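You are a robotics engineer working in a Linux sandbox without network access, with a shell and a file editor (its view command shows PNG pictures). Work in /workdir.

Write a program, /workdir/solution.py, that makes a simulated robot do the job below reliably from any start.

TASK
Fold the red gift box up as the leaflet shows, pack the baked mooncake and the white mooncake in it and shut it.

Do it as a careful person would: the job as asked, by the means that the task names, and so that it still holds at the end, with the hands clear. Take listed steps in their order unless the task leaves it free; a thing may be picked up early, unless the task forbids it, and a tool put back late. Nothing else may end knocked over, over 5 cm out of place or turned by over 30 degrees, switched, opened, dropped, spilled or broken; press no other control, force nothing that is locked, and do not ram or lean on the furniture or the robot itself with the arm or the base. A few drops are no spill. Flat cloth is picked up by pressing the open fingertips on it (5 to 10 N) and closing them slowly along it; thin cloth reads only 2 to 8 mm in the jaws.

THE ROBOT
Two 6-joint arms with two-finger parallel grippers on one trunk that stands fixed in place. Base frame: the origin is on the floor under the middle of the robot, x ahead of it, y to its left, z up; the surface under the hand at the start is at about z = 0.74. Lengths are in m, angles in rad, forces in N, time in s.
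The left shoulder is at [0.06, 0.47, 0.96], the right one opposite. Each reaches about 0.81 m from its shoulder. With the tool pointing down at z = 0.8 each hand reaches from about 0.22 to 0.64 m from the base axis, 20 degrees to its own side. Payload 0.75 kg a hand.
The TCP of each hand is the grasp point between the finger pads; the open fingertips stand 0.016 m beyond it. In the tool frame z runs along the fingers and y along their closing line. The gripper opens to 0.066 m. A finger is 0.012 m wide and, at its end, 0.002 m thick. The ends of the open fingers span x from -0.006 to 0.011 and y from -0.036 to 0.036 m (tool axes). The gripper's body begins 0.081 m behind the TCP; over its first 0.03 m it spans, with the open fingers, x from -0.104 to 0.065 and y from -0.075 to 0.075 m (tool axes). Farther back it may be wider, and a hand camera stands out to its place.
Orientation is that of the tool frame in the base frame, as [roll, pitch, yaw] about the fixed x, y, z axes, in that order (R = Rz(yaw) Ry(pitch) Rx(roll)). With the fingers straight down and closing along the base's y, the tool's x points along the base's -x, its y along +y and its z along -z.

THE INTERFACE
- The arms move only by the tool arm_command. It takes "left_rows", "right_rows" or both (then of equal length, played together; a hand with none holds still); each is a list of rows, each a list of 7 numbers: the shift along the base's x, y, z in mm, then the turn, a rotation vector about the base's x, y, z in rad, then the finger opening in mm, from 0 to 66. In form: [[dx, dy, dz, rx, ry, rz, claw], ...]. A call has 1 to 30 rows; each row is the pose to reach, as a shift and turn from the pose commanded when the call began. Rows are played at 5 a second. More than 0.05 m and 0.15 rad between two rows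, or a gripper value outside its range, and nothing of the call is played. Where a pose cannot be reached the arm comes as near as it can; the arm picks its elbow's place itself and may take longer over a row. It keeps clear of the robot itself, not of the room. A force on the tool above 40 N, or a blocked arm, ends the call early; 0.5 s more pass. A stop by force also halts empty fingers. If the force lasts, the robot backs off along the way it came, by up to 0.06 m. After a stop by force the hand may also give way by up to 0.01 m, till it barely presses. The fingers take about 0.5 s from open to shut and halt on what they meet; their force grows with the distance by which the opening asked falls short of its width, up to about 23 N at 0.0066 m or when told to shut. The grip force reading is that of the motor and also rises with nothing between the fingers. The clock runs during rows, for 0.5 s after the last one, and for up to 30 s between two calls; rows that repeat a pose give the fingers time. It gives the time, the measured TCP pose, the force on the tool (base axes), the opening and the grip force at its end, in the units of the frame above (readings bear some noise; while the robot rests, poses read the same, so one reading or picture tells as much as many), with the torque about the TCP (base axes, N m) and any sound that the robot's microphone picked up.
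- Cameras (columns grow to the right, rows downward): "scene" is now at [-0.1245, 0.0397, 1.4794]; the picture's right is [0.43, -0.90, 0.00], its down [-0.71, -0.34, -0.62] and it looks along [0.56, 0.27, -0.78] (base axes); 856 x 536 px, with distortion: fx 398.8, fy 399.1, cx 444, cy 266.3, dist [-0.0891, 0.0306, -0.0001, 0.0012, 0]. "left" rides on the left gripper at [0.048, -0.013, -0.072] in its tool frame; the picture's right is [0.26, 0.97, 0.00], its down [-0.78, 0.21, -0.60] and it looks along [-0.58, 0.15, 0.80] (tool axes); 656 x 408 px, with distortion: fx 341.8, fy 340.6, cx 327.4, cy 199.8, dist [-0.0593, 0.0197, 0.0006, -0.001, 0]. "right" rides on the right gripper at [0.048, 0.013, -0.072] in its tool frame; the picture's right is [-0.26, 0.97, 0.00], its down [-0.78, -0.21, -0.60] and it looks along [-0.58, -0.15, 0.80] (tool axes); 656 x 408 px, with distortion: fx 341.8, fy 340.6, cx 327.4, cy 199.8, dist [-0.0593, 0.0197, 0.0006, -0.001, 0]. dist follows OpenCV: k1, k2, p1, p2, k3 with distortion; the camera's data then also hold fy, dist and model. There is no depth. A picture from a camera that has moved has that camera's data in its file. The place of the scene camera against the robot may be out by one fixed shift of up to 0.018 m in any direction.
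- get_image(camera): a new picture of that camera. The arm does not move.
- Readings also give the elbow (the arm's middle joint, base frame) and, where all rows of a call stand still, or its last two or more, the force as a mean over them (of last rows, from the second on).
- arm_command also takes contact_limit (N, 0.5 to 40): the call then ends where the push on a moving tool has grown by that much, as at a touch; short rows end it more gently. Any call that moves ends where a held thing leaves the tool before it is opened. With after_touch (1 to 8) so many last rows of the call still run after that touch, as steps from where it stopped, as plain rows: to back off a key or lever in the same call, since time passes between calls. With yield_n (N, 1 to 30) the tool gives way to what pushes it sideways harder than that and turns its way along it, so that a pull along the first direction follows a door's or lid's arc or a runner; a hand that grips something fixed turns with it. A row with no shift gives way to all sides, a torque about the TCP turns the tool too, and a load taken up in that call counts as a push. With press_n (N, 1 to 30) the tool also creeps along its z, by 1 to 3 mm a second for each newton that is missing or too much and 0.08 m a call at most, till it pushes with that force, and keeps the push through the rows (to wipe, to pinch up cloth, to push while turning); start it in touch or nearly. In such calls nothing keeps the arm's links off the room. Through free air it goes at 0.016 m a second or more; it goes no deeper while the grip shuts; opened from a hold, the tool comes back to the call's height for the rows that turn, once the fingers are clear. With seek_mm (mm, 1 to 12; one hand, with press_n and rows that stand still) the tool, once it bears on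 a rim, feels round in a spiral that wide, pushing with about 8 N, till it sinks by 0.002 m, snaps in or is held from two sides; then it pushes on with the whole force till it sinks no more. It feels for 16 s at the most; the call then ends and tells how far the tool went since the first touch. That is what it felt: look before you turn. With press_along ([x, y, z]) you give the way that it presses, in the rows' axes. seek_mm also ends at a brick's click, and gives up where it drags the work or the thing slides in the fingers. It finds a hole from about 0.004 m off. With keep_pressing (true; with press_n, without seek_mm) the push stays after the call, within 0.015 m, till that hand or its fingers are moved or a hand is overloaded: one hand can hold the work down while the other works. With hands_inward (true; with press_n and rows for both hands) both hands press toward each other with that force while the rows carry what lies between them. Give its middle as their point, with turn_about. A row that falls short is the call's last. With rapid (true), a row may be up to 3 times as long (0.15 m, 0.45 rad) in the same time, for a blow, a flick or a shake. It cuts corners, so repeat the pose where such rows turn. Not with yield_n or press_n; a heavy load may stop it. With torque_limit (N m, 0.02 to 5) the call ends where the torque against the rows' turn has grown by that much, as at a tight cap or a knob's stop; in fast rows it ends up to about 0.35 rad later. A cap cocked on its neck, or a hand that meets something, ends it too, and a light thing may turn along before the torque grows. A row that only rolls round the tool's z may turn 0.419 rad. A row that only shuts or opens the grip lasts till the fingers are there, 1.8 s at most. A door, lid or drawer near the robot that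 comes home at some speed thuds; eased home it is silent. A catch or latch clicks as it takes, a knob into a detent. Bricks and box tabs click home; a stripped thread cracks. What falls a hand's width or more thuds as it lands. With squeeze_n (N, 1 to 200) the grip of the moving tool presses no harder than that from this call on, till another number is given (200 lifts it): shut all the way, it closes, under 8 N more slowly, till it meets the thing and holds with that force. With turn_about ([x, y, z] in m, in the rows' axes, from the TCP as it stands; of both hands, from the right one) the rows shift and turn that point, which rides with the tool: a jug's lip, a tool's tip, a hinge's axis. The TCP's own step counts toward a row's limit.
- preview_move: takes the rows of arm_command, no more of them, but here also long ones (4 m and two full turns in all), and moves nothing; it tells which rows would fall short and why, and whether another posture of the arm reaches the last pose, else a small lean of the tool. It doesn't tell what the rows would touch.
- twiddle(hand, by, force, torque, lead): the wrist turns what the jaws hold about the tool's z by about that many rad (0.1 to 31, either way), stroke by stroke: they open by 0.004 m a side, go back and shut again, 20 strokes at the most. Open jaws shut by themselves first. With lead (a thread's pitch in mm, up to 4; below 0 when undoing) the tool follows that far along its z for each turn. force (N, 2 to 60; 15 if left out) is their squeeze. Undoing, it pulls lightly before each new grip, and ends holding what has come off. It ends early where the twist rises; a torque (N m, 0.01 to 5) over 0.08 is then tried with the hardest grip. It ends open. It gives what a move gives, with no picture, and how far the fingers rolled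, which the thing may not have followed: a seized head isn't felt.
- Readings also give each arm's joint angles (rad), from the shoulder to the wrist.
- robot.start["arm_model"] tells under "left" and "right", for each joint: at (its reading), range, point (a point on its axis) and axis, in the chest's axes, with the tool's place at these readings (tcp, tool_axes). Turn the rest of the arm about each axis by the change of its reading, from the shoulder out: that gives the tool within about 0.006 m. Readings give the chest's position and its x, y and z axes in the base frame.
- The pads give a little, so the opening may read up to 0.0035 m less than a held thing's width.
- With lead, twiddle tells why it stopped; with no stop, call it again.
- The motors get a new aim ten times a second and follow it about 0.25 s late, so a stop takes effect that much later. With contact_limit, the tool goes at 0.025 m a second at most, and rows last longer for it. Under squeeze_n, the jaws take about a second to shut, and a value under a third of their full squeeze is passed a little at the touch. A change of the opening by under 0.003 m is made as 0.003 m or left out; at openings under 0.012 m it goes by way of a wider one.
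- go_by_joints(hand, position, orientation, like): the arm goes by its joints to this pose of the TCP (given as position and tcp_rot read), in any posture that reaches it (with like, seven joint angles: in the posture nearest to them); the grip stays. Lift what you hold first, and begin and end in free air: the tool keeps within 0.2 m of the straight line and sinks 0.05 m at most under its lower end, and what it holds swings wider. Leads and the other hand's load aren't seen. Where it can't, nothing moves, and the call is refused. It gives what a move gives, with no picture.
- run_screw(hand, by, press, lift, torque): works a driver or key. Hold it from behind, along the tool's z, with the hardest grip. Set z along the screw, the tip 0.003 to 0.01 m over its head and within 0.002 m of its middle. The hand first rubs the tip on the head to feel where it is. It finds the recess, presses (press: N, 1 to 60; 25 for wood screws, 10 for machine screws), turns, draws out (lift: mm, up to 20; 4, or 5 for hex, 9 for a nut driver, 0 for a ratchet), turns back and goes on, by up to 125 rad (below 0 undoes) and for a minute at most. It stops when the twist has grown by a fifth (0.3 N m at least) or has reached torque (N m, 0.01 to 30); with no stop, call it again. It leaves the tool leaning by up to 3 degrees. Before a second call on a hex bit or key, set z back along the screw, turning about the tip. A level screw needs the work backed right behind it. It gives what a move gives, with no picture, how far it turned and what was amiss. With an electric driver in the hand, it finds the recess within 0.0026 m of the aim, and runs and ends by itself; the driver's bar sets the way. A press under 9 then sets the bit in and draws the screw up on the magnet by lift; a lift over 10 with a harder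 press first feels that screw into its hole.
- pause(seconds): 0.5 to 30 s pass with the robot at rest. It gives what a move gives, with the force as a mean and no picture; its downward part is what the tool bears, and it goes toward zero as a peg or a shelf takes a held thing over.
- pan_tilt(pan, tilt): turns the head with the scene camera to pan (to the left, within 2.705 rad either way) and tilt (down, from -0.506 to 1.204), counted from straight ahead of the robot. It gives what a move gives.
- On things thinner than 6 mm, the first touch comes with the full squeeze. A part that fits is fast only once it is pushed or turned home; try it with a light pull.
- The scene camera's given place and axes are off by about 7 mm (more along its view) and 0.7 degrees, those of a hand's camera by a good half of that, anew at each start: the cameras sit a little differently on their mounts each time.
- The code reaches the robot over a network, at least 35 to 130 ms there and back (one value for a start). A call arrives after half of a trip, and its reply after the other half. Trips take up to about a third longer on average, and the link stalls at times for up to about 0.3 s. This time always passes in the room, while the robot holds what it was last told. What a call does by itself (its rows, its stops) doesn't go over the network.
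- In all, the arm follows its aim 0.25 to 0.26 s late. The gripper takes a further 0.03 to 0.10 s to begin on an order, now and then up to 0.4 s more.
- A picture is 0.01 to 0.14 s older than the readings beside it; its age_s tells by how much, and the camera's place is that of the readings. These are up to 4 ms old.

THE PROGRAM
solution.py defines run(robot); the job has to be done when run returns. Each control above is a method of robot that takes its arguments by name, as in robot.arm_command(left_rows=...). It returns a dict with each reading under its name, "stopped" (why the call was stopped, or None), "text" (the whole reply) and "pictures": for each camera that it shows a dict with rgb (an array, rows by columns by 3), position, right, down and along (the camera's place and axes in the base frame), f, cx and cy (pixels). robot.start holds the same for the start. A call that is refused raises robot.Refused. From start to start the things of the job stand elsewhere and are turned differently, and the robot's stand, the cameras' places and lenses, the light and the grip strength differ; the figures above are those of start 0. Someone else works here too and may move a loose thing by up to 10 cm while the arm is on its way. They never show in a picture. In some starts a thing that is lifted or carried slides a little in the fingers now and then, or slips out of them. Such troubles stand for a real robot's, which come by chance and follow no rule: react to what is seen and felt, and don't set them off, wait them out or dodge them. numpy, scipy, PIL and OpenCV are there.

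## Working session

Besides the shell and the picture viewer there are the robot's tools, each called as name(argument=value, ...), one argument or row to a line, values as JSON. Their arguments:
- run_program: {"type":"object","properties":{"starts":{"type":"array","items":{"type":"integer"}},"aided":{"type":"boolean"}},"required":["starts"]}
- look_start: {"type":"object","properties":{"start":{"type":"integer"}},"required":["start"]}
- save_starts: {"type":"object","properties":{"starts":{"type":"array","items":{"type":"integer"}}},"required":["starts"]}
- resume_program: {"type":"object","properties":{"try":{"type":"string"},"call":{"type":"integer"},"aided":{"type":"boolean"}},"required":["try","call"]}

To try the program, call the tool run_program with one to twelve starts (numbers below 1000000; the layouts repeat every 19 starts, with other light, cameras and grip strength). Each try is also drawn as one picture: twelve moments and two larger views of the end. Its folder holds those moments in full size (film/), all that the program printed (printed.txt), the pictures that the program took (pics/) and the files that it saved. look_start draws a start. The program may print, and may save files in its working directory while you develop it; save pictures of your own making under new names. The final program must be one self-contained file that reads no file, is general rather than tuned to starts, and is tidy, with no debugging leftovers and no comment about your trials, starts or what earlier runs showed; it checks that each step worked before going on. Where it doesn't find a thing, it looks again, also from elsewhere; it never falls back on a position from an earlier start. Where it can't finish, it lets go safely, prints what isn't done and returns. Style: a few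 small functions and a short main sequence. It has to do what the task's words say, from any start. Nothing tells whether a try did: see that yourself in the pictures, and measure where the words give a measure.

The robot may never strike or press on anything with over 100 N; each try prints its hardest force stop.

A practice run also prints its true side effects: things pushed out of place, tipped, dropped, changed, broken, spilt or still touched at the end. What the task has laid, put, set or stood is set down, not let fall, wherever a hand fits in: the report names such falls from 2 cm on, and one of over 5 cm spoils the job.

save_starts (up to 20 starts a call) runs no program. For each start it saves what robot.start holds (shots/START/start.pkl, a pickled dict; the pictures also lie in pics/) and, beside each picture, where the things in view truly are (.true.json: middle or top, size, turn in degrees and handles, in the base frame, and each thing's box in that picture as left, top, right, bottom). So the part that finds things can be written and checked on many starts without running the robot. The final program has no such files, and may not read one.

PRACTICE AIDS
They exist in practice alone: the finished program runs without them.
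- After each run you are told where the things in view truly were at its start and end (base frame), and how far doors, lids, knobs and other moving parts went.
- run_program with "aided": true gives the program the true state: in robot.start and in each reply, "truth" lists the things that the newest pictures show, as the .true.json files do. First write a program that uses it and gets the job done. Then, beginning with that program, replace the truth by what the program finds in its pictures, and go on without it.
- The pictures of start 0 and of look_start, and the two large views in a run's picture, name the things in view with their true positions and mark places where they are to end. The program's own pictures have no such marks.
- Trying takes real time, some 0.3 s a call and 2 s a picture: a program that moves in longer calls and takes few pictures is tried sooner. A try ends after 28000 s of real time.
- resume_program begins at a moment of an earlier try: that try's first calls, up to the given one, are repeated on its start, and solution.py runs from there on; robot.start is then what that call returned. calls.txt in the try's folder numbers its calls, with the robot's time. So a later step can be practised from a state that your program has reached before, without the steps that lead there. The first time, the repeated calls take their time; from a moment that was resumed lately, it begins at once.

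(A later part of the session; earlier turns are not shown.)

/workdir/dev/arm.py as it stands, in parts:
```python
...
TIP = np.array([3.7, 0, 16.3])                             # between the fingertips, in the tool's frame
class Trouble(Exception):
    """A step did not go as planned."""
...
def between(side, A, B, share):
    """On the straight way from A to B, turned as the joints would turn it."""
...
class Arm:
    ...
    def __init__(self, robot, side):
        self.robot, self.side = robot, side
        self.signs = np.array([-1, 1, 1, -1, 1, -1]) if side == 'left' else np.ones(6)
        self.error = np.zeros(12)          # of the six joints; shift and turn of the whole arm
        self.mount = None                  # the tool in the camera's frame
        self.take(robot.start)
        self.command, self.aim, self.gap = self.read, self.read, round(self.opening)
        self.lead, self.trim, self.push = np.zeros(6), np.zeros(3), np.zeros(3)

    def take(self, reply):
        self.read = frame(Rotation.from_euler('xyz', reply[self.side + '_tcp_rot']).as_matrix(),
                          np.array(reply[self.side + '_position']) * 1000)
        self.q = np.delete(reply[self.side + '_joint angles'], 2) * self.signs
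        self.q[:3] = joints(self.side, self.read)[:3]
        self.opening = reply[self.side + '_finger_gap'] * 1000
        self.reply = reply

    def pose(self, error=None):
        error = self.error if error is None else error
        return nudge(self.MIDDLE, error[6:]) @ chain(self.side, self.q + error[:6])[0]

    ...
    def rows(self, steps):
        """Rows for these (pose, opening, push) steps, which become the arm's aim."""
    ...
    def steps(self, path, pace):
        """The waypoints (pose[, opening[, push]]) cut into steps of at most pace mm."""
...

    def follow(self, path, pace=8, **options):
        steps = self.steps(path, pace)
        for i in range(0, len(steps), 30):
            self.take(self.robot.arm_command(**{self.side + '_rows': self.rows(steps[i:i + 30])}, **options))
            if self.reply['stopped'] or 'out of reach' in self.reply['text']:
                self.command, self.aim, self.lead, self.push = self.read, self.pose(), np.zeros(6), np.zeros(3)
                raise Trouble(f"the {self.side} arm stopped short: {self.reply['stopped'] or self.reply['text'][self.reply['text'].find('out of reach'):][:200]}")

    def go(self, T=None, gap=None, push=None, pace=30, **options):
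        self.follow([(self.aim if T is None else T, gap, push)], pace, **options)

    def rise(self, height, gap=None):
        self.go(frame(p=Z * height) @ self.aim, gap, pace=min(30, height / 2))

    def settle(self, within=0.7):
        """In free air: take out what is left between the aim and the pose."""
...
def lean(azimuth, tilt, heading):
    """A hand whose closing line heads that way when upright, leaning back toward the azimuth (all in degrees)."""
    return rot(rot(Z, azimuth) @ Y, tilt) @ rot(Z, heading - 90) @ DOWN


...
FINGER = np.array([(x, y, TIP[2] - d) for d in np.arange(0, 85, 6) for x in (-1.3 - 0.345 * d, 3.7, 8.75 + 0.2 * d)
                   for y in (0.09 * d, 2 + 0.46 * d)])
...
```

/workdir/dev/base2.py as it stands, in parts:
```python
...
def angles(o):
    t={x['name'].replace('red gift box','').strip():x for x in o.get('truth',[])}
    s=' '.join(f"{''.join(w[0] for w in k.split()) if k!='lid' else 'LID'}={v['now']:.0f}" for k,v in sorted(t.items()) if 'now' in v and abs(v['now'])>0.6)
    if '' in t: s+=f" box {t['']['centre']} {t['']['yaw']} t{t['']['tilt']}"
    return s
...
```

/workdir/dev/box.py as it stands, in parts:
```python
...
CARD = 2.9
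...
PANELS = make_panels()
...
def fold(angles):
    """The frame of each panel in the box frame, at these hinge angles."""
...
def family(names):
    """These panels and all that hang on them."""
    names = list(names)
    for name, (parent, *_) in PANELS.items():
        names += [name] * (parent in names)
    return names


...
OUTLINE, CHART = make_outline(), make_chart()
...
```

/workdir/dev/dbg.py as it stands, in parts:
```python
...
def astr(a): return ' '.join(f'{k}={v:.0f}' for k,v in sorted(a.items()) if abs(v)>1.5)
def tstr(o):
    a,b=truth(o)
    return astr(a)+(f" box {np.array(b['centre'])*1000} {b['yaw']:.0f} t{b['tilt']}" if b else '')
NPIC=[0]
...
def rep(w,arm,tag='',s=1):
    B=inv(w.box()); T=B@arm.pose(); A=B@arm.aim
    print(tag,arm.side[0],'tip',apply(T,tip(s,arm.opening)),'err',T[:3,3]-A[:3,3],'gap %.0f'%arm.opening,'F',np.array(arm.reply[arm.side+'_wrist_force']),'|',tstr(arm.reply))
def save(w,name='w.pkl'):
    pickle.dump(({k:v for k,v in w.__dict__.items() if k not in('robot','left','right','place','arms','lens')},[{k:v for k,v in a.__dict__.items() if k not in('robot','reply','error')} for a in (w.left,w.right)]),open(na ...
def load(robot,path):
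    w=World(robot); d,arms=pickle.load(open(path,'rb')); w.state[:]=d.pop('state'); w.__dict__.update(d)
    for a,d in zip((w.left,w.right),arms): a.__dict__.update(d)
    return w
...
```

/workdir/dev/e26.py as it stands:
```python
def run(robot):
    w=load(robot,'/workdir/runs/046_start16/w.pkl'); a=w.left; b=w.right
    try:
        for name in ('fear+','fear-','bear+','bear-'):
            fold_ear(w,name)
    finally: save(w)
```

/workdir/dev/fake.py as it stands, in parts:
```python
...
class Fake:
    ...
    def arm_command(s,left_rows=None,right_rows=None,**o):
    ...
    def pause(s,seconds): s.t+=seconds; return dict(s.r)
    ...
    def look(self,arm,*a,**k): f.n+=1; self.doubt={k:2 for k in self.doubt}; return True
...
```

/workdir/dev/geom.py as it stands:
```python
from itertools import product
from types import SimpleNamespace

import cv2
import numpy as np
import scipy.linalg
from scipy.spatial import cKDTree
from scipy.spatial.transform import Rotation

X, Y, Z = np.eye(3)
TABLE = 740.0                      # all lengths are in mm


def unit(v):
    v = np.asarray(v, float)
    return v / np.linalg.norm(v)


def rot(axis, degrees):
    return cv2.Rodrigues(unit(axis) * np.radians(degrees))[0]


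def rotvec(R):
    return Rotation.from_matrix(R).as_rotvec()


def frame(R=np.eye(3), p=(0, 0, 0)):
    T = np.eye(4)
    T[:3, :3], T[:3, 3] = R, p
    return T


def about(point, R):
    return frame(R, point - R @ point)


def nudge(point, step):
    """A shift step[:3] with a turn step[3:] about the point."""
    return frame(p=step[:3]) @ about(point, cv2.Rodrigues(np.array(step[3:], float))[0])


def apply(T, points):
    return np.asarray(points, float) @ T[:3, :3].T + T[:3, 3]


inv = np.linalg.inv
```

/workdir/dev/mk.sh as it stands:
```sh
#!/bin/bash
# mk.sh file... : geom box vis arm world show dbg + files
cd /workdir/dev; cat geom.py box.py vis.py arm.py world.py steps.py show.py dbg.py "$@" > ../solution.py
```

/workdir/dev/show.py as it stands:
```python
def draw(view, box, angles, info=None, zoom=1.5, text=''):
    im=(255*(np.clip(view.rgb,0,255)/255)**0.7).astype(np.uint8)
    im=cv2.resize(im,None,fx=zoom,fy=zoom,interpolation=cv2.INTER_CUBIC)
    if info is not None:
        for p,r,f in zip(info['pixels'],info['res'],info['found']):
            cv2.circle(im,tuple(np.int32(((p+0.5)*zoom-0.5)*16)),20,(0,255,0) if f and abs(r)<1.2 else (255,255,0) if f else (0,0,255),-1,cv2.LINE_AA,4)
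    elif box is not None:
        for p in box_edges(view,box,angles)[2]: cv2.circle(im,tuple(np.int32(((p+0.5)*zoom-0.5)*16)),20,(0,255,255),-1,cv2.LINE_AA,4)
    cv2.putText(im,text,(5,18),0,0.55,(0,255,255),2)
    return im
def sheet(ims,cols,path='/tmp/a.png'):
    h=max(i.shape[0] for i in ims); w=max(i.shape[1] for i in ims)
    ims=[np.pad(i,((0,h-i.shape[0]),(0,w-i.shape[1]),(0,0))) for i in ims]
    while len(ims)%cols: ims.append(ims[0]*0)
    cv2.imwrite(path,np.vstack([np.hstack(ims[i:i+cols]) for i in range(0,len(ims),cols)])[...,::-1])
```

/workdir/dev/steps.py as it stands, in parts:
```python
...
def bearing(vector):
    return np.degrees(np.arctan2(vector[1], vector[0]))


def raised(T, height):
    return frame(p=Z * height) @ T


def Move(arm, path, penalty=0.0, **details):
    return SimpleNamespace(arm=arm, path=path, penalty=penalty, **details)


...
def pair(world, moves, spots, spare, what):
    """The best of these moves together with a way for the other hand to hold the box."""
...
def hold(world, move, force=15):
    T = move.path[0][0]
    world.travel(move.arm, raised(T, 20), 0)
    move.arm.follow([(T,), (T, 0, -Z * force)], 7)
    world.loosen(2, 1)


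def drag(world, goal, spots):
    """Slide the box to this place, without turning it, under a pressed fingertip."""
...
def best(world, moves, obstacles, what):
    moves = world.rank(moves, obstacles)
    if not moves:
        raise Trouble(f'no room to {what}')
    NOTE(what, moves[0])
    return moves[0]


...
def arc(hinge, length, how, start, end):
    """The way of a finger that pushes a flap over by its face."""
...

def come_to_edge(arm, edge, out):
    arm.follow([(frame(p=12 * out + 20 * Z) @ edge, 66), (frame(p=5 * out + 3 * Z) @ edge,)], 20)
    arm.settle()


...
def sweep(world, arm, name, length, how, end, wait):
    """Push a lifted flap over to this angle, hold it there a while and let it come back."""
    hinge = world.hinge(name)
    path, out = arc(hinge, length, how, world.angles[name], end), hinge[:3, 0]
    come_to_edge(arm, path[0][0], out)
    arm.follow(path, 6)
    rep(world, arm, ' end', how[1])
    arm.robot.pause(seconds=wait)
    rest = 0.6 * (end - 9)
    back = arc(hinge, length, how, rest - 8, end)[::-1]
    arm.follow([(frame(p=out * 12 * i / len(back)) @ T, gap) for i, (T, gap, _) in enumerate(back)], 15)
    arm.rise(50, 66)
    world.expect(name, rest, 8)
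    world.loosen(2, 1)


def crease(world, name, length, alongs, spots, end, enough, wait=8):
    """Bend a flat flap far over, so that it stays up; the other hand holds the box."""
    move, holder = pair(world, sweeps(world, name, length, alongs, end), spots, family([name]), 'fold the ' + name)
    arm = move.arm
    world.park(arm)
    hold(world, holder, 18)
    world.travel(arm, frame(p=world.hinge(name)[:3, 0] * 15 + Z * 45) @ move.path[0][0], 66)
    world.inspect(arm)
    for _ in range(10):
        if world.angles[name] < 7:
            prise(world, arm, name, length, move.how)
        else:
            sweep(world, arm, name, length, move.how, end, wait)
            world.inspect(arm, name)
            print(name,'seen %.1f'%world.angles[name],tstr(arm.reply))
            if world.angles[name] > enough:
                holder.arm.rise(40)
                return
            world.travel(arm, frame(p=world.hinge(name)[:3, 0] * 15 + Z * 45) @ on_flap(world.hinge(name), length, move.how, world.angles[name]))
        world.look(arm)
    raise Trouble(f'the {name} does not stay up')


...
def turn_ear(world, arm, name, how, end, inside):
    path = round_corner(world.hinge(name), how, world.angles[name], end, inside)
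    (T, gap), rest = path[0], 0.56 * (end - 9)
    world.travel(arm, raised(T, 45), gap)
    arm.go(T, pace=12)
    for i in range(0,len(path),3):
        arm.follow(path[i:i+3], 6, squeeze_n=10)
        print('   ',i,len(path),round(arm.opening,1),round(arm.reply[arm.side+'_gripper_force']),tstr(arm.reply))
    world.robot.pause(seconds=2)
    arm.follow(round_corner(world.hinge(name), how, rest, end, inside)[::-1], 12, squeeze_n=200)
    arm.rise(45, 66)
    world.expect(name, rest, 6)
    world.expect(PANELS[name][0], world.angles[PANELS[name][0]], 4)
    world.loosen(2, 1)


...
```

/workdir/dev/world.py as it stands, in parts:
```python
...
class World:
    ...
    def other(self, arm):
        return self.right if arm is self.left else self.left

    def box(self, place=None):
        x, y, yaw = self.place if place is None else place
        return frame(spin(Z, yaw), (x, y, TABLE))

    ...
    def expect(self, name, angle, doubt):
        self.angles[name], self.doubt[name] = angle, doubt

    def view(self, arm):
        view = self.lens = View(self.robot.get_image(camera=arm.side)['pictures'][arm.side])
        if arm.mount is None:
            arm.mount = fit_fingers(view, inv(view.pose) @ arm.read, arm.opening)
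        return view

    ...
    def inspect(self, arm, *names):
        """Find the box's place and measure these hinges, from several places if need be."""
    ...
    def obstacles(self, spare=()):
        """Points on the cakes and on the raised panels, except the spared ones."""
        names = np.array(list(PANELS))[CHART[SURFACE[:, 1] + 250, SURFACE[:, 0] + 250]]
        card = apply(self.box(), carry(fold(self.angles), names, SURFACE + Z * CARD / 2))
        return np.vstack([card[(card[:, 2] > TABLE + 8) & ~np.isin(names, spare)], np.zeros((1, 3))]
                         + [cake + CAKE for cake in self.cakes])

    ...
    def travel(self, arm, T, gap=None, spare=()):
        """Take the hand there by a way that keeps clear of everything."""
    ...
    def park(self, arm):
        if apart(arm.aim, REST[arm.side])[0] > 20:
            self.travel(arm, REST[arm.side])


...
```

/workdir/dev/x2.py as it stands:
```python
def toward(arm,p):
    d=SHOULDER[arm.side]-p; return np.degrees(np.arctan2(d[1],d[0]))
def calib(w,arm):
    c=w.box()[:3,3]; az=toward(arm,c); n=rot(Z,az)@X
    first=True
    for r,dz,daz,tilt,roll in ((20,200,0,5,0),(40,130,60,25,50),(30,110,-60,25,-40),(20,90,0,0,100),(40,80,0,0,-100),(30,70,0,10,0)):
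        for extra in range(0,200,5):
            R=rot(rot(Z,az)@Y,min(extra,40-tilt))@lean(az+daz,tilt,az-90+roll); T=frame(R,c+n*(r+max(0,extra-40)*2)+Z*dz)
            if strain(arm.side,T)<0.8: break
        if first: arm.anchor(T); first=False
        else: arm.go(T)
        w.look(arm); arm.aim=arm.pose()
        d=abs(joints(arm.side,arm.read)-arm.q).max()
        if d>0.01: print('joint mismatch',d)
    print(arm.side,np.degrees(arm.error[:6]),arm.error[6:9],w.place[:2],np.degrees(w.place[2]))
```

```bash
cd /workdir; cat dev/fake.py; python3 - <<'E'
import re
s=open('dev/steps.py').read()
s=s.replace('''    for i in range(0,len(path),3):
        arm.follow(path[i:i+3], 6, squeeze_n=10)
        print('   ',i,len(path),round(arm.opening,1),round(arm.reply[arm.side+'_gripper_force']),tstr(arm.reply))
''','''    arm.follow(path, 6, squeeze_n=10)
''')
s=s.replace('''def come_to_edge(''','''def slope(world, name, length):
    """The angle at which a flap's far edge stands, seen from its hinge; there may be more creases between."""
    _, hinge, away, _ = PANELS[name]
    x, y = np.add(hinge, np.multiply(away, length - 2))
    last = list(PANELS)[CHART[int(y) + 250, int(x) + 250]]
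    out, _, up = apply(inv(world.hinge(name)) @ world.panel(last), (x, y, CARD / 2))
    return np.degrees(np.arctan2(up, out))


def come_to_edge(''')
s=s.replace("arc(hinge, length, how, world.angles[name], end), hinge[:3, 0]","arc(hinge, length, how, slope(world, name, length), end), hinge[:3, 0]")
s=s.replace("if world.angles[name] < 7:","if slope(world, name, length) < 7:")
s=s.replace("move.how, world.angles[name]))\n        world.look","move.how, slope(world, name, length)))\n        world.look")
s+='''

def roll_over(world, how):
    """The way of a fingertip that rolls the front wall up and over while the other finger comes down behind it."""
    slant, finger, along = how
    hinge, path = world.hinge('front'), []
    out, side = hinge[:3, 0], hinge[:3, 1]
    front, bent = world.angles['front'], world.angles['top'] + world.angles['inner']
    stages = [(a, bent) for a in np.arange(front - 8, 90, 8)] + [(90, b) for b in np.linspace(bent, 180, 16)]
    for front, bent in stages:
        top, total = min(0.55 * bent, 90), front + bent
        panel = world.box() @ fold({'front': front, 'top': top, 'inner': bent - top})['inner']
        tilt = np.interp(total, (60, 180, 250), (30, 20, 0))
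        R = rot(side, tilt) @ rot(out, slant) @ lean(0, 0, bearing(finger * out))
        tip = apply(panel, (along, -109.6 - np.interp(total, (60, 150, 230), (42, 32, 38)), 0))
        points = apply(inv(panel), tip + (FINGER - TIP) * (1, -finger, 1) @ R.T)
        tip -= panel[:3, 2] * points[abs(points[:, 1] + 134) < 25, 2].max()
        gap = (CARD / 2 + np.interp(total, (170, 210), (8, 0)) - (tip - hinge[:3, 3]) @ out) / np.cos(np.radians(tilt))
        gap = np.clip(gap, 45 if total < 180 else 0, 66)
        path.append((frame(R, tip - R @ (TIP - Y * finger * gap / 2)), gap))
    return path


def lock_front(world):
    """Roll the front wall over its ears and pinch it until its tabs click into the bottom."""
    moves = [Move(arm, roll_over(world, (slant, finger, 0)), abs(slant) / 100, how=(slant, finger, 0))
             for arm, slant, finger in product(world.arms, range(-30, 31, 10), (1, -1))]
    spare = family(['front']) + ['fear+', 'fear-']
    move, holder = pair(world, moves, [(0, 20), (35, 20), (-35, 20), (0, 35), (0, 65)], spare, 'roll the front wall over')
    arm, out = move.arm, world.hinge('front')[:3, 0]
    world.park(arm)
    hold(world, holder, 15)
    world.travel(arm, frame(p=12 * out + 30 * Z) @ move.path[0][0], 66)
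    world.look(arm)
    path = roll_over(world, move.how)
    arm.go(*path[0], pace=12)
    for i in range(0,len(path),2):
        arm.follow(path[i:i+2], 6, squeeze_n=10)
        rep(world,arm,'  %d'%i,-move.how[1]); SOUND(arm)
    for force in (8,12,16,23):
        arm.follow([(arm.aim,0)]*6, squeeze_n=force)
        rep(world,arm,'  sq %d'%force,-move.how[1])
        if SOUND(arm): break
    arm.go(gap=30, squeeze_n=200)
    arm.rise(60,66)
    rep(world,arm,'  free')
    for name in family(['front']):
        world.expect(name, 90, 2)
    for name in ('side+','side-','fear+','fear-'):
        world.expect(name, 90, 3)
    world.inspect(arm)
    holder.arm.rise(60)
    print(astr(world.angles))
'''
open('dev/steps.py','w').write(s)
open('dev/dbg.py','a').write('''def SOUND(arm):
    t=[l for l in arm.reply['text'].split('\\n') if any(k in l.lower() for k in ('sound','click','heard','microphone'))]
    if t: print('SOUND',t,[k for k in arm.reply if 'sound' in k or 'hear' in k])
    return t
''')
open('dev/e27.py','w').write('''def run(robot):
    w=load(robot,'/workdir/runs/048_start16/w.pkl'); a=w.left; b=w.right
    try:
        w.expect('top',0,2); w.expect('inner',0,2)
        crease(w,'front',106.2,(0,-15,15),[(0,0),(30,0),(-30,0),(0,15),(30,15),(-30,15)],100,30,2)
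        lock_front(w)
    finally: save(w)
''')
E
dev/mk.sh x2.py e27.py; timeout 500 python3 dev/fake.py 2>&1 | tail -30
```

```text
"""A kinematic stand-in for the robot, for checking plans offline."""
import pickle,sys,numpy as np,time
sys.path.insert(0,'/workdir'); import solution as S
from scipy.spatial.transform import Rotation
class Fake:
    Refused=RuntimeError
    def __init__(s,start=16):
        s.start=pickle.load(open(f'/workdir/shots/{start}/start.pkl','rb')); s.r=dict(s.start); s.t=0; s.n=0
    def sync(s,w):
        s.w=w
    def out(s,side,T,gap=None):
        q=S.joints(side,T); q=q+S.give(side,q,np.zeros(3)); T=S.chain(side,q)[0]
        s.r[side+'_position']=list(T[:3,3]/1000); s.r[side+'_tcp_rot']=list(Rotation.from_matrix(T[:3,:3]).as_euler('xyz'))
        s.r[side+'_joint angles']=np.insert(q*(np.array([-1,1,1,-1,1,-1]) if side=='left' else 1),2,0)
        if gap is not None: s.r[side+'_finger_gap']=gap/1000
        s.n+=1; return dict(s.r)
    def go_by_joints(s,hand,position,orientation,like=None):
        s.t+=3; return s.out(hand,S.frame(Rotation.from_euler('xyz',orientation).as_matrix(),np.array(position)*1000))
    def arm_command(s,left_rows=None,right_rows=None,**o):
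        for side,rows in (('left',left_rows),('right',right_rows)):
            if rows:
                p=np.zeros(7)
                for r in rows:
                    assert np.linalg.norm(np.array(r[:3])-p[:3])<50,(r,p)
                    assert (Rotation.from_rotvec(r[3:6])*Rotation.from_rotvec(p[3:6]).inv()).magnitude()<0.15,(r,p)
                    p=np.array(r)
                s.t+=len(rows)*0.2+0.6; res=s.out(side,getattr(s.w,side).command,rows[-1][6])
        return res
    def get_image(s,camera): return s.start
    def pause(s,seconds): s.t+=seconds; return dict(s.r)
def offline(start=16):
    f=Fake(start); init=S.World.__init__
    def new(self,robot): init(self,robot); robot.sync(self)
    S.World.__init__=new
    def look(self,arm,*a,**k): f.n+=1; self.doubt={k:2 for k in self.doubt}; return True
    S.World.look=look; S.World.inspect=look; S.World.view=lambda *a:None; S.save=lambda *a:None
    return f
if __name__=='__main__':
    f=offline(); t=time.time(); S.run(f); print('sim',f.t,'calls',f.n,'cpu',time.time()-t)
  plan fold the front | r cost 0.86 tilt 41 az -164 cam -8 | l cost 0.98 tilt 15 az 87 cam -93
   prise front 37 [ 4.1  4.1 -2.3] None
 end r tip [-20.4 -31.7  93.3] err [-5.7  4.8 -4.7] gap 61 F [ 0.1 -0.1 -0.1] | 
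front seen 54.6 
Traceback (most recent call last):
  File "/workdir/dev/fake.py", line 39, in <module>
    f=offline(); t=time.time(); S.run(f); print('sim',f.t,'calls',f.n,'cpu',time.time()-t)
                                ~~~~~^^^
  File "/workdir/solution.py", line 1093, in run
    lock_front(w)
    ~~~~~~~~~~^^^
  File "/workdir/solution.py", line 989, in lock_front
    move, holder = pair(world, moves, [(0, 20), (35, 20), (-35, 20), (0, 35), (0, 65)], spare, 'roll the front wall over')
                   ~~~~^^^^^^^^^^^^^^^^^^^^^^^^^^^^^^^^^^^^^^^^^^^^^^^^^^^^^^^^^^^^^^^^^^^^^^^^^^^^^^^^^^^^^^^^^^^^^^^^^^^
  File "/workdir/solution.py", line 749, in pair
    raise Trouble(f'no room to {what}')
solution.Trouble: no room to roll the front wall over
```

```bash
cd /workdir; cat > dev/cakes.py <<'E'

# ---------------------------------------------------------------- the cakes
GRIP_HEIGHT = 17


def grip(centre, heading, tilt):
    R = rot(rot(Z, heading) @ X, tilt) @ lean(0, 0, heading)
    return frame(R, centre + Z * GRIP_HEIGHT - R @ TIP)


def carry_cake(world, index, goals):
    """Take a cake with a light grip and set it down on one of these (place, heading of the jaws or None)."""
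    cake = world.cakes.pop(index)
    moves = [Move(arm, [(grip(cake, heading, tilt), 66), (grip(goal, heading, tilt), 60)], abs(tilt) / 100, how=(heading, tilt), goal=goal)
             for arm, goal, heading, tilt in product(world.arms, goals, range(0, 360, 20), (0, 15, -15, 30, -30))]
    move = best(world, moves, world.obstacles(), 'carry a cake')
    arm = move.arm
    world.park(world.other(arm))
    world.travel(arm, raised(move.path[0][0], 60), 66)
    DEBUGPIC(world.view(arm))
    arm.go(raised(move.path[0][0], 22), pace=15)
    arm.settle()
    arm.go(move.path[0][0], pace=8)
    arm.follow([(arm.aim, 0)], 40, squeeze_n=4)
    arm.follow([(arm.aim, 0)] * 5, 40)
    print('grip',arm.opening,arm.reply[arm.side+'_gripper_force'])
    arm.rise(70)
    arm.go(raised(move.path[1][0], 70), pace=20)
    arm.go(raised(move.path[1][0], 10), pace=15)
    arm.settle()
    print('grip',arm.opening,arm.reply[arm.side+'_gripper_force'])
    arm.go(move.path[1][0], pace=4)
    arm.follow([(arm.aim, 62)] * 4, 40, squeeze_n=200)
    arm.rise(60)
    world.cakes.insert(index, move.goal)
E
cat >> dev/dbg.py <<'E'
def DEBUGPIC(view):
    NPIC[0]+=1
    pickle.dump(view.picture,open(f'pic{NPIC[0]:03d}.pkl','wb'))
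E
sed -i 's/steps.py show.py/steps.py cakes.py show.py/' dev/mk.sh
cat > dev/e27.py <<'E'
def run(robot):
    w=load(robot,'/workdir/runs/048_start16/w.pkl'); a=w.left; b=w.right
    try:
        print(w.cakes)
        for arm in w.arms: arm.rise(30); w.park(arm)
        carry_cake(w,0,[np.array([535,-165,TABLE])])
        drag(w,(405,45),[(0,0),(0,20),(0,70)])
        save(w,'w1.pkl'); robot.pause(seconds=0.5)
        w.expect('top',0,2); w.expect('inner',0,2)
        crease(w,'front',106.2,(0,-15,15),[(0,0),(30,0),(-30,0),(0,15),(30,15),(-30,15)],100,30,2)
        save(w,'w2.pkl'); robot.pause(seconds=0.5)
        lock_front(w)
    finally: save(w)
E
sed -i 's/S.World.view=lambda \*a:None/S.World.view=lambda *a:None; S.DEBUGPIC=lambda *a:None/' dev/fake.py
dev/mk.sh x2.py e27.py; timeout 500 python3 dev/fake.py 2>&1 | tail -30
```

```text
[array([414., -90., 740.]), array([ 461., -220.,  740.])]
  plan carry a cake | r cost 0.36 tilt 15 az -150 cam -150
grip 0.0 0.0
grip 0.0 0.0
  plan slide the box | l cost 0.43 tilt 15 az 159 cam -21
  plan fold the front | r cost 0.82 tilt 13 az -140 cam -179 | l cost 0.80 tilt 30 az 176 cam -4
   prise front 37 [ 7.6  3.4 -2.3] None
 end r tip [ -4.1 -31.4  91.4] err [-4.1  5.3 -4.2] gap 61 F [ 0.1 -0.1 -0.1] | 
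front seen 54.6 
  plan roll the front wall over | r cost 0.67 tilt 31 az -107 cam 177 | l cost 0.21 tilt 40 az 84 cam -96
  0 r tip [   1.  -110.2   86. ] err [1.1 4.9 6.8] gap 45 F [ 0.1 -0.1 -0.1] | 
  2 r tip [ -1.3 -86.3  88.8] err [-1.2  3.1 -4. ] gap 45 F [ 0.1 -0.1 -0.1] | 
  4 r tip [ -1.5 -58.1  93.8] err [-1.4  3.1 -4.2] gap 45 F [ 0.1 -0.1 -0.1] | 
  6 r tip [ -1.5 -43.5  92.3] err [-1.4  3.  -4.3] gap 45 F [ 0.1 -0.1 -0.1] | 
  8 r tip [ -1.7 -28.6  84.5] err [-1.6  2.9 -4.4] gap 45 F [ 0.1 -0.1 -0.1] | 
  10 r tip [ -1.8 -18.7  72. ] err [-1.7  2.8 -4.5] gap 45 F [ 0.1 -0.1 -0.1] | 
  12 r tip [ -1.9 -10.6  58.5] err [-1.8  2.7 -4.5] gap 50 F [ 0.1 -0.1 -0.1] | 
  14 r tip [-2.  -8.7 42.5] err [-1.9  2.6 -4.6] gap 46 F [ 0.1 -0.1 -0.1] | 
  16 r tip [ -2.  -13.7  26.5] err [-2.   2.4 -4.6] gap 37 F [ 0.1 -0.1 -0.1] | 
  18 r tip [ -2.1 -25.6  14.5] err [-2.   2.2 -4.6] gap 25 F [ 0.1 -0.1 -0.1] | 
  20 r tip [  2.4 -44.6  17.7] err [ 2.3 -1.3  3.1] gap 10 F [ 0.1 -0.1 -0.1] | 
  sq 8 r tip [  2.4 -49.5  17.7] err [ 2.3 -1.3  3.1] gap 0 F [ 0.1 -0.1 -0.1] | 
  sq 12 r tip [  2.4 -49.5  17.7] err [ 2.3 -1.3  3.1] gap 0 F [ 0.1 -0.1 -0.1] | 
  sq 16 r tip [  2.4 -49.5  17.7] err [ 2.3 -1.3  3.1] gap 0 F [ 0.1 -0.1 -0.1] | 
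  sq 23 r tip [  2.4 -49.5  17.7] err [ 2.3 -1.3  3.1] gap 0 F [ 0.1 -0.1 -0.1] | 
  free r tip [  3.7 -13.5  82.8] err [3.5 1.5 7.7] gap 66 F [ 0.1 -0.1 -0.1] | 
bear+=94 bear-=94 fear+=90 fear-=90 front=90 inner=90 side+=90 side-=90 top=90
sim 134.4 calls 76 cpu 6.119851350784302
```

resume_program(
  try="048_start16",
  call=475,
  aided=true,
)

```text
start 16: the program crashed; ended at 844 s after 128 calls; force stops 0; side effects: gift box front is still touched; gift box inner is still touched; gift box back is still touched; picture: runs/049_start16/film.png
truly, at the start (base frame, m): red gift box middle [0.441, 0.205, 0.741], turned -12.0 degrees; baked mooncake middle [0.414, -0.09, 0.755], turned -27.0 degrees; red gift box inside top [0.441, 0.207, 0.743], turned -12.0 degrees; white mooncake middle [0.461, -0.22, 0.755], turned -89.0 degrees; red gift box left front ear middle [0.32, 0.152, 0.741], turned to -0.0 degrees (shut 90.0, open 0.0); red gift box left side middle [0.336, 0.228, 0.741], turned to -0.0 degrees (shut 90.0, open 0.0); red gift box front wall middle [0.425, 0.13, 0.741], turned to -0.0 degrees (shut 90.0, open 0.0); red gift box wall top middle [0.419, 0.102, 0.741], turned to -0.0 degrees (shut 90.0, open 0.0); red gift box inner wall middle [0.413, 0.074, 0.741], turned to -0.0 degrees (shut 90.0, open 0.0); red gift box left back ear middle [0.353, 0.303, 0.741], turned to 0.0 degrees (shut 90.0, open 0.0); red gift box back wall middle [0.457, 0.281, 0.741], turned to -0.0 degrees (shut 90.0, open 0.0); red gift box left lid wing middle [0.381, 0.373, 0.741], turned to 0.0 degrees (shut 90.0, open 0.0); red gift box right front ear middle [0.529, 0.107, 0.741], turned to -0.0 degrees (shut 90.0, open 0.0); red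 gift box right side middle [0.546, 0.183, 0.741], turned to -0.0 degrees (shut 90.0, open 0.0); red gift box lid middle [0.473, 0.351, 0.741], turned to -0.0 degrees (shut 90.0, open 0.0); red gift box right back ear middle [0.562, 0.258, 0.741], turned to 0.0 degrees (shut 90.0, open 0.0)
truly, at the end (base frame, m): red gift box middle [0.415, 0.058, 0.741], turned 1.0 degrees; baked mooncake middle [0.537, -0.165, 0.755], turned -27.0 degrees; red gift box inside top [0.415, 0.059, 0.743], turned 1.0 degrees; white mooncake middle [0.461, -0.22, 0.755], turned -89.0 degrees; red gift box wall top middle [0.415, 0.017, 0.789], turned to 129.5 degrees (shut 90.0, open 0.0); red gift box back wall middle [0.414, 0.135, 0.741], turned to 0.0 degrees (shut 90.0, open 0.0); red gift box front wall middle [0.415, 0.011, 0.767], turned to 99.9 degrees (shut 90.0, open 0.0); red gift box inner wall middle [0.415, 0.034, 0.766], turned to 6.1 degrees (shut 90.0, open 0.0); red gift box right back ear middle [0.48, 0.106, 0.777], turned to 92.2 degrees (shut 90.0, open 0.0); red gift box lid middle [0.413, 0.207, 0.742], turned to 0.0 degrees (shut 90.0, open 0.0); red gift box left back ear middle [0.348, 0.104, 0.777], turned to 93.1 degrees (shut 90.0, open 0.0); red gift box right front ear middle [0.503, 0.039, 0.767], turned to 170.4 degrees (shut 90.0, open 0.0); red gift box left front ear middle [0.327, 0.037, 0.767], turned to 170.4 degrees (shut 90.0, open 0.0); red gift box right side middle [0.507, 0.059, 0.765], turned to 65.2 degrees (shut 90.0, open 0.0); red gift box left side middle [0.322, 0.057, 0.765], turned to 65.2 degrees (shut 90.0, open 0.0); red gift box left lid wing middle [0.318, 0.208, 0.742], turned to 0.0 degrees (shut 90.0, open 0.0)
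truly, parts that move: red gift box left front ear turns from 90 (shut) to 0 (open) degrees: -0 at the start, -1.2 to 170.4 on the way, 170.4 at the end; red gift box left side turns from 90 (shut) to 0 (open) degrees: -0 at the start, -0 to 79.7 on the way, 65.2 at the end; red gift box front wall turns from 90 (shut) to 0 (open) degrees: -0 at the start, -0 to 106.3 on the way, 99.9 at the end; red gift box wall top turns from 90 (shut) to 0 (open) degrees: -0 at the start, -0.5 to 129.5 on the way, 129.5 at the end; red gift box inner wall turns from 90 (shut) to 0 (open) degrees: -0 at the start, -0.6 to 12.8 on the way, 6.1 at the end; red gift box left back ear turns from 90 (shut) to 0 (open) degrees: 0 at the start, -1.2 to 166.7 on the way, 93.1 at the end; red gift box back wall turns from 90 (shut) to 0 (open) degrees: -0 at the start, -0.5 to 1.8 on the way, 0 at the end; red gift box left lid wing turns from 90 (shut) to 0 (open) degrees: 0 at the start, 0 to 0.1 on the way, 0 at the end
ide-=71 box [415.  58. 742.] 1 t0
  2 r tip [   0.1 -102.2   87.3] err [ 0.2 -1.1 -0.6] gap 46 F [-4.7 -5.4  1.2] | bear+=92 bear-=93 fear+=92 fear-=94 front=60 side+=71 side-=71 box [415.  58. 743.] 1 t1
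  4 r tip [  0.4 -75.2  97.2] err [ 0.4 -1.5  0.3] gap 46 F [-5.7 -6.2  1. ] | bear+=92 bear-=93 fear+=92 fear-=94 front=74 inner=2 side+=71 side-=71 top=3 box [415.  58. 743.] 1 t1
  6 r tip [  1.7 -53.9  99.2] err [ 1.7 -0.9  1.2] gap 46 F [-4.8 -7.   1.1] | back=2 bear+=92 bear-=93 fear+=92 fear-=94 front=86 inner=3 side+=71 side-=71 top=4 box [415.  58. 743.] 1 t2
  8 r tip [  2.  -37.9  94.5] err [ 1.9 -1.1  1.6] gap 46 F [-5.2 -7.9  2.6] | bear+=92 bear-=93 fear+=103 fear-=103 front=94 inner=5 side+=71 side-=71 top=6 box [415.  58. 742.] 1 t1
  10 r tip [  3.1 -25.9  86.4] err [ 3.  -1.1  4.1] gap 45 F [-6.2 -9.4  3.2] | bear+=92 bear-=93 fear+=122 fear-=123 front=99 inner=11 side+=70 side-=70 top=13 box [415.  58. 742.] 1 t0
  12 r tip [  3.3 -14.5  78.4] err [3.2 1.4 8.6] gap 49 F [-4.  -6.8  5. ] | bear+=92 bear-=93 fear+=144 fear-=143 front=105 inner=13 side+=67 side-=67 top=19 box [415.  58. 741.] 1 t0
  14 r tip [ 3.7 -5.8 66.8] err [ 3.4  5.2 11.5] gap 49 F [-3.9 -5.2  7.1] | bear+=92 bear-=93 fear+=142 fear-=142 front=106 inner=13 side+=65 side-=65 top=40 box [415.  58. 741.] 1 t0
  16 r tip [ 3.  -3.2 55.9] err [ 2.7  9.1 16.7] gap 41 F [-3.2 -4.8  6.2] | bear+=92 bear-=93 fear+=150 fear-=150 front=106 inner=13 side+=66 side-=66 top=56 box [415.  58. 741.] 1 t0
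  18 r tip [  2.6 -12.   39.9] err [ 2.3  8.7 15.3] gap 32 F [-2.7 -5.2  5.1] | bear+=92 bear-=93 fear+=166 fear-=166 front=106 inner=10 side+=65 side-=65 top=91 box [415.  58. 741.] 1 t0
Traceback (most recent call last):
  File "solution.py", line 1137, in run
    lock_front(w)
    ~~~~~~~~~~^^^
  File "solution.py", line 998, in lock_front
    arm.follow(path[i:i+2], 6, squeeze_n=10)
    ~~~~~~~~~~^^^^^^^^^^^^^^^^^^^^^^^^^^^^^^
  File "solution.py", line 490, in follow
    raise Trouble(f"the {self.side} arm stopped short: {self.reply['stopped'] or self.reply['text'][self.reply['text'].find('out of reach'):][:200]}")
<run_path>.Trouble: the right arm stopped short: stopped in row 2 (right hand): the held thing left the tool; the commanded pose is now the measured one
```

```bash
cd /workdir; cat runs/049_start16/printed.txt | cut -c1-230 | head -24; grep -n pause runs/049_start16/calls.txt | tail
```

```text
[array([414., -90., 740.]), array([ 461., -220.,  740.])]
  plan carry a cake | r cost 0.36 tilt 15 az -150 cam -150
grip 51.5 3.2
grip 51.2 3.5
  plan slide the box | l cost 0.43 tilt 15 az 159 cam -21
look 2 l n 247 share 0.77 step [-2.8 -3.5 -1.7] [ 0.  -0.2  0.6] bear+=92 bear-=93 fear+=92 fear-=96 side+=71 side-=71
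  plan fold the front | r cost 0.54 tilt 31 az -165 cam -3 | l cost 0.99 tilt 15 az 82 cam -98
   prise front 28 [ 0.3  0.4  0.6  0.4  1.   0.8  0.9  1.5 10.9] 0.6
look 4 r n 299 share 0.76 step [-1.9 -0.6  0.1] [ 0.   0.  -0.3] bear+=92 bear-=93 fear+=94 fear-=96 side+=71 side-=71
   prise front 28 [ 0.6 -0.1 -0.1  0.5  0.3  0.9  1.5  1.6  9.4] 0.8
look 5 r n 300 share 0.77 step [-2.  -0.4  0.1] [ 0. -0. -0.] bear+=92 bear-=93 fear+=94 fear-=96 side+=71 side-=71
   prise front 38 [0.6 0.7 0.4 0.9 1.1 1.2 1.4 2.  2.3 3.3 2.5] 27.5
look 6 r n 301 share 0.77 step [-0.1 -0.8  0.1] [ 0.  0. -0.] bear+=92 bear-=92 fear+=94 fear-=96 front=7 side+=71 side-=72
   prise front 34 [1.9 2.2 2.6 3.4 4.1 5.8 6.2 6.6 7.3 7.2] 34.3
look 7 r n 298 share 0.76 step [ 0.1 -0.2  0. ] [0. 0. 0.] bear+=92 bear-=93 fear+=94 fear-=96 front=13 side+=71 side-=72
 end r tip [  5.9 -43.9 101.7] err [ 6.5 -7.8  4.1] gap 59 F [-10.6 -21.9   6.1] | bear+=92 bear-=93 fear+=92 fear-=94 front=86 inner=6 side+=71 side-=71 top=6 box [416.  56. 741.] 1 t0
front seen 46.2 bear+=92 bear-=93 fear+=92 fear-=94 front=46 side+=71 side-=71 box [417.  58. 741.] 1 t0
  plan roll the front wall over | r cost 0.86 tilt 31 az -108 cam 176 | l cost 0.21 tilt 30 az 86 cam -94
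  0 r tip [   0.  -124.8   68.2] err [ 0.1 -0.1 -2. ] gap 46 F [ 0.1 -0.6 -4.5] | bear+=92 bear-=93 fear-=94 front=46 side+=71 side-=71 box [415.  58. 742.] 1 t0
  2 r tip [   0.1 -102.2   87.3] err [ 0.2 -1.1 -0.6] gap 46 F [-4.7 -5.4  1.2] | bear+=92 bear-=93 fear+=92 fear-=94 front=60 side+=71 side-=71 box [415.  58. 743.] 1 t1
  4 r tip [  0.4 -75.2  97.2] err [ 0.4 -1.5  0.3] gap 46 F [-5.7 -6.2  1. ] | bear+=92 bear-=93 fear+=92 fear-=94 front=74 inner=2 side+=71 side-=71 top=3 box [415.  58. 743.] 1 t1
  6 r tip [  1.7 -53.9  99.2] err [ 1.7 -0.9  1.2] gap 46 F [-4.8 -7.   1.1] | back=2 bear+=92 bear-=93 fear+=92 fear-=94 front=86 inner=3 side+=71 side-=71 top=4 box [415.  58. 743.] 1 t2
  8 r tip [  2.  -37.9  94.5] err [ 1.9 -1.1  1.6] gap 46 F [-5.2 -7.9  2.6] | bear+=92 bear-=93 fear+=103 fear-=103 front=94 inner=5 side+=71 side-=71 top=6 box [415.  58. 742.] 1 t1
  10 r tip [  3.1 -25.9  86.4] err [ 3.  -1.1  4.1] gap 45 F [-6.2 -9.4  3.2] | bear+=92 bear-=93 fear+=122 fear-=123 front=99 inner=11 side+=70 side-=70 top=13 box [415.  58. 742.] 1 t0
380:380 464.8 s pause
398:398 502.2 s pause
409:409 520.0 s pause
428:428 562.2 s pause
439:439 581.1 s pause
459:459 616.5 s pause
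470:470 634.5 s pause
505:505 689.4 s pause
580:580 804.5 s pause
586:586 816.4 s pause
```

View /workdir/runs/049_start16/film.png

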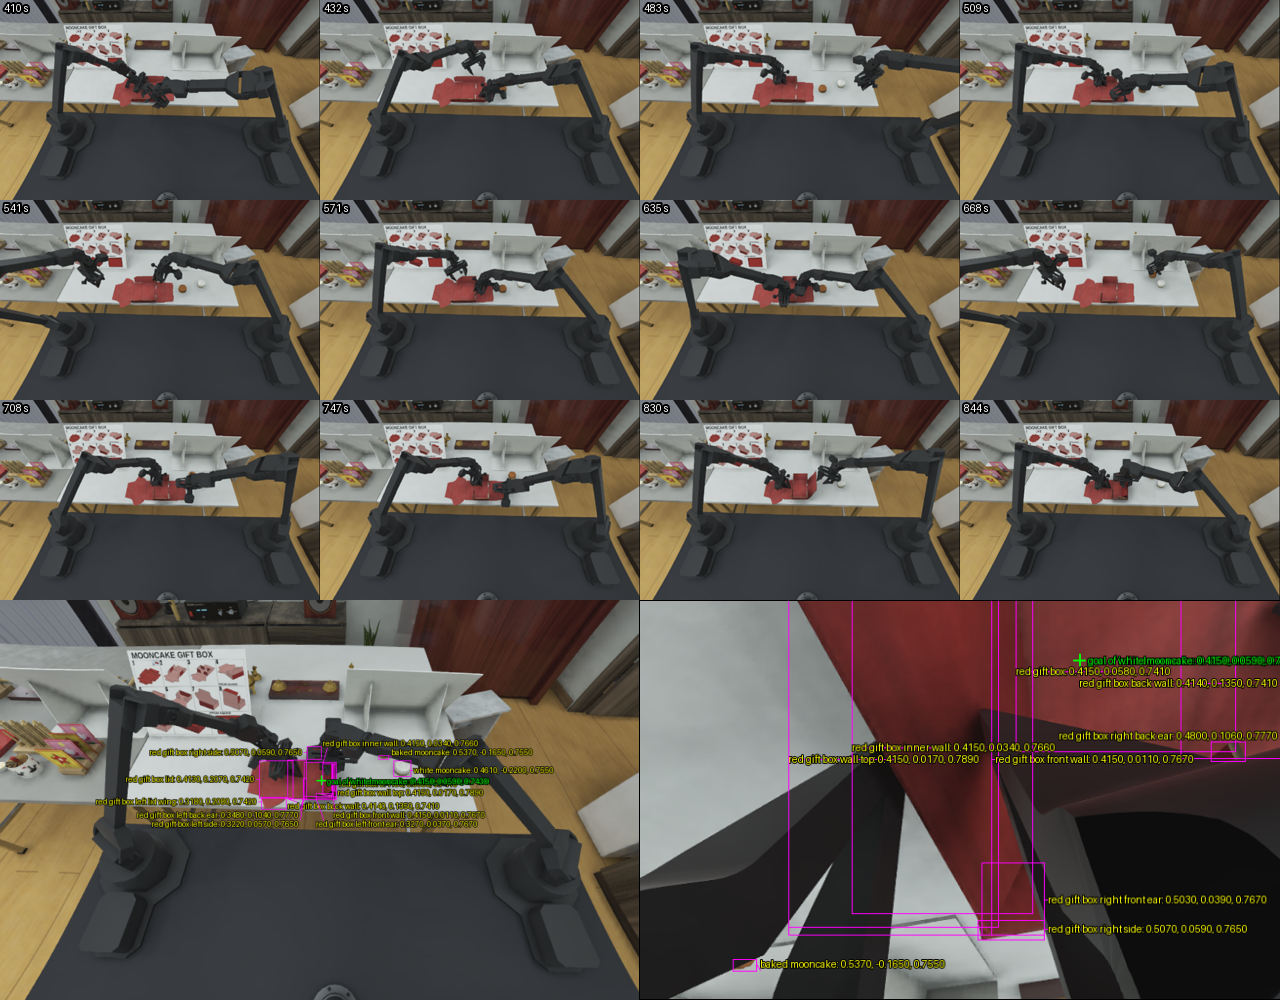

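```bash
cd /workdir; python3 - <<'E'
s=open('dev/arm.py').read()
old=s[s.index("    def follow(self"):s.index("    def go(self")]
new='''    def follow(self, path, pace=8, **options):
        steps = self.steps(path, pace)
        while steps:
            self.take(self.robot.arm_command(**{self.side + '_rows': self.rows(steps[:30])}, **options))
            why = self.reply['stopped'] or 'out of reach' * ('out of reach' in self.reply['text'])
            if why:
                self.command, self.aim, self.lead, self.push = self.read, self.pose(), np.zeros(6), np.zeros(3)
                if 'left the tool' not in why or self.laden:
                    raise Trouble(f'the {self.side} arm stopped short: {why}')
                print('   (left the tool)',why[:30])
            steps = self.steps(steps[int(re.search(r'row (\\d+)', why + ' row 30')[1]):], pace * 2) if why else steps[30:]

'''
s=s.replace(old,new).replace("        self.mount = None   ","        self.laden = False                 # whether it carries a cake\n        self.mount = None   ")
open('dev/arm.py','w').write(s)
g=open('dev/geom.py').read()
if 'import re' not in g: open('dev/geom.py','w').write('import re\n'+g)
s=open('dev/steps.py').read()
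s=s[:s.index('def roll_over')]
s+='''def roll_over(world, how, upright, end):
    """The way of a fingertip that rolls the front wall up and over while the other finger comes down behind it."""
    slant, finger, along = how
    hinge, path = world.hinge('front'), []
    out, side = hinge[:3, 0], hinge[:3, 1]
    front, bent = world.angles['front'], world.angles['top'] + world.angles['inner']
    stages = [(a, bent, 3 * (a - front) / (upright - front)) for a in np.arange(front - 8, upright, 8)]
    stages += [(upright, b, min(3 + (b - bent) / 10, 5)) for b in np.linspace(bent, end, int((end - bent) / 11) + 2)]
    for front, bent, force in stages:
        top, total = min(0.85 * bent, 90), front + bent
        panel = world.box() @ fold({'front': front, 'top': top, 'inner': bent - top})['inner']
        tilt = np.interp(total, (60, 180, 250), (30, 15, 0))
        R = rot(side, tilt) @ rot(out, slant) @ lean(0, 0, bearing(finger * out))
        tip = apply(panel, (along, -109.6 - np.interp(total, (60, 150, 230), (42, 34, 38)), 0))
        points = apply(inv(panel), tip + (FINGER - TIP) * (1, -finger, 1) @ R.T)
        tip -= panel[:3, 2] * points[abs(points[:, 1] + 134) < 25, 2].max()
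        gap = (CARD / 2 + np.interp(total, (170, 210), (8, 0)) - (tip - hinge[:3, 3]) @ out) / np.cos(np.radians(tilt))
        gap = np.clip(gap, 45 if total < 180 else 0, 66)
        push = panel[:3, 2] * max(force, 0)
        push -= out * (push @ out) * (total > 180)
        path.append((frame(R, tip - R @ (TIP - Y * finger * gap / 2)), gap, push))
    return path


def lock_front(world):
    """Roll the front wall over its ears and pinch it until its tabs click into the bottom."""
    moves = [Move(arm, roll_over(world, (slant, finger, 0), 90, 180), abs(slant) / 100, how=(slant, finger, 0))
             for arm, slant, finger in product(world.arms, range(-30, 31, 10), (1, -1))]
    spare = family(['front']) + ['fear+', 'fear-']
    move, holder = pair(world, moves, [(0, 30), (0, 40), (0, 20)], spare, 'roll the front wall over')
    arm, out = move.arm, world.hinge('front')[:3, 0]
    world.park(arm)
    hold(world, holder, 15)
    for upright,end in ((102,105),(90,180)):
        path = roll_over(world, move.how, upright, end)
        world.travel(arm, frame(p=12 * out + 30 * Z) @ path[0][0], 66)
        world.look(arm)
        path = roll_over(world, move.how, upright, end)
        arm.go(*path[0], pace=12)
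        for i in range(0,len(path),2):
            arm.follow(path[i:i+2], 6, squeeze_n=10)
            rep(world,arm,'  %d'%i,-move.how[1]); SOUND(arm)
        if end<180:
            world.robot.pause(seconds=2)
            arm.follow([(T,66) for T,_,_ in path[:3:-1]],15)
            arm.follow([(frame(p=30*out+20*Z)@arm.aim,66)],15)
            rep(world,arm,'  free')
            world.expect('front',52,5); world.expect('top',50,10); world.expect('inner',2,2)
            for name in ('side+','side-','fear+','fear-'): world.expect(name,world.angles[name],4)
            world.inspect(arm,'top'); print(astr(world.angles))
            save(w:=world,'w3.pkl'); world.robot.pause(seconds=0.5)
    for force in (8,12,16,23):
        arm.follow([(arm.aim,0)]*6, squeeze_n=force)
        rep(world,arm,'  sq %d'%force,-move.how[1])
        if SOUND(arm): break
    arm.go(gap=30, squeeze_n=200)
    arm.rise(60,66)
    rep(world,arm,'  free')
    for name in family(['front']):
        world.expect(name, 90, 2)
    for name in ('side+','side-','fear+','fear-'):
        world.expect(name, 90, 3)
    world.inspect(arm)
    holder.arm.rise(60)
    print(astr(world.angles))
'''
open('dev/steps.py','w').write(s)
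open('dev/e28.py','w').write('''def run(robot):
    w=load(robot,'/workdir/runs/049_start16/w2.pkl'); a=w.left; b=w.right
    try:
        lock_front(w)
    finally: save(w)
''')
E
dev/mk.sh x2.py e28.py; timeout 500 python3 dev/fake.py 2>&1 | tail -40 | cut -c1-150
```

```text
  plan roll the front wall over | r cost 0.82 tilt 31 az -108 cam 176 | l cost 0.53 tilt 40 az 84 cam -96
  0 r tip [   0.7 -119.5   78. ] err [0.8 5.2 7.5] gap 45 F [ 0.1 -0.1 -0.1] | 
  2 r tip [ -1.8 -97.2  85.3] err [-1.7  4.1 -2.7] gap 45 F [ 0.1 -0.1 -0.1] | 
  4 r tip [ -2.4 -69.   94.7] err [-2.3  4.9 -2.5] gap 45 F [ 0.1 -0.1 -0.1] | 
  6 r tip [ -3.3 -40.6  95.3] err [-3.2  5.4 -2.9] gap 45 F [ 0.1 -0.1 -0.1] | 
  8 r tip [ -4.7 -20.   88.6] err [-4.5  5.8 -4.2] gap 45 F [ 0.1 -0.1 -0.1] | 
  10 r tip [-5.5 -8.8 76.7] err [-5.3  4.8 -6.8] gap 51 F [ 0.1 -0.1 -0.1] | 
  12 r tip [-5.2 -2.2 62.3] err [-5.   2.8 -8.8] gap 59 F [ 0.1 -0.1 -0.1] | 
  14 r tip [-4.4  1.3 47. ] err [ -4.3   0.7 -10.3] gap 63 F [ 0.1 -0.1 -0.1] | 
  16 r tip [-4.3  1.5 32.2] err [ -4.1   0.3 -10.2] gap 58 F [ 0.1 -0.1 -0.1] | 
  18 r tip [-4.2 -0.2 25.3] err [-4.   0.4 -9.7] gap 54 F [ 0.1 -0.1 -0.1] | 
  free r tip [  -0.2 -110.5  121.4] err [-0.3 -1.8  2.7] gap 66 F [ 0.1 -0.1 -0.1] | 
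bear+=92 bear-=91 fear+=93 fear-=95 front=52 inner=2 side+=71 side-=71 top=50
  0 r tip [ -1.8 -73.4  82.7] err [-1.7  3.2 -3.6] gap 45 F [ 0.1 -0.1 -0.1] | 
  2 r tip [ -2.7 -48.9  84.6] err [-2.6  3.9 -3.9] gap 45 F [ 0.1 -0.1 -0.1] | 
  4 r tip [ -3.7 -25.6  79. ] err [-3.6  3.9 -5.3] gap 45 F [ 0.1 -0.1 -0.1] | 
  6 r tip [ -4.6 -14.   66.9] err [-4.4  3.1 -7.6] gap 46 F [ 0.1 -0.1 -0.1] | 
  8 r tip [-4.5 -9.5 50.3] err [ -4.3   1.  -10. ] gap 52 F [ 0.1 -0.1 -0.1] | 
  10 r tip [-4.2 -9.  34.8] err [ -4.1   0.4 -10.1] gap 48 F [ 0.1 -0.1 -0.1] | 
  12 r tip [ -4.  -13.1  22.8] err [-3.9  0.7 -9. ] gap 40 F [ 0.1 -0.1 -0.1] | 
  14 r tip [ -3.5 -22.   14. ] err [-3.4  1.2 -7.2] gap 30 F [ 0.1 -0.1 -0.1] | 
  16 r tip [  2.1 -37.4  18.4] err [ 2.  -1.3  2.7] gap 17 F [ 0.1 -0.1 -0.1] | 
  18 r tip [  2.3 -44.2  18.5] err [ 2.2 -0.9  3.8] gap 10 F [ 0.1 -0.1 -0.1] | 
  sq 8 r tip [  2.3 -49.1  18.5] err [ 2.2 -0.9  3.8] gap 0 F [ 0.1 -0.1 -0.1] | 
  sq 12 r tip [  2.3 -49.1  18.5] err [ 2.2 -0.9  3.8] gap 0 F [ 0.1 -0.1 -0.1] | 
  sq 16 r tip [  2.3 -49.1  18.5] err [ 2.2 -0.9  3.8] gap 0 F [ 0.1 -0.1 -0.1] | 
  sq 23 r tip [  2.3 -49.1  18.5] err [ 2.2 -0.9  3.8] gap 0 F [ 0.1 -0.1 -0.1] | 
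  free r tip [  3.3 -13.4  83.7] err [3.1 1.6 8.6] gap 66 F [ 0.1 -0.1 -0.1] | 
bear+=92 bear-=91 fear+=90 fear-=90 front=90 inner=90 side+=90 side-=90 top=90
sim 56.699999999999974 calls 40 cpu 1.4733307361602783
```

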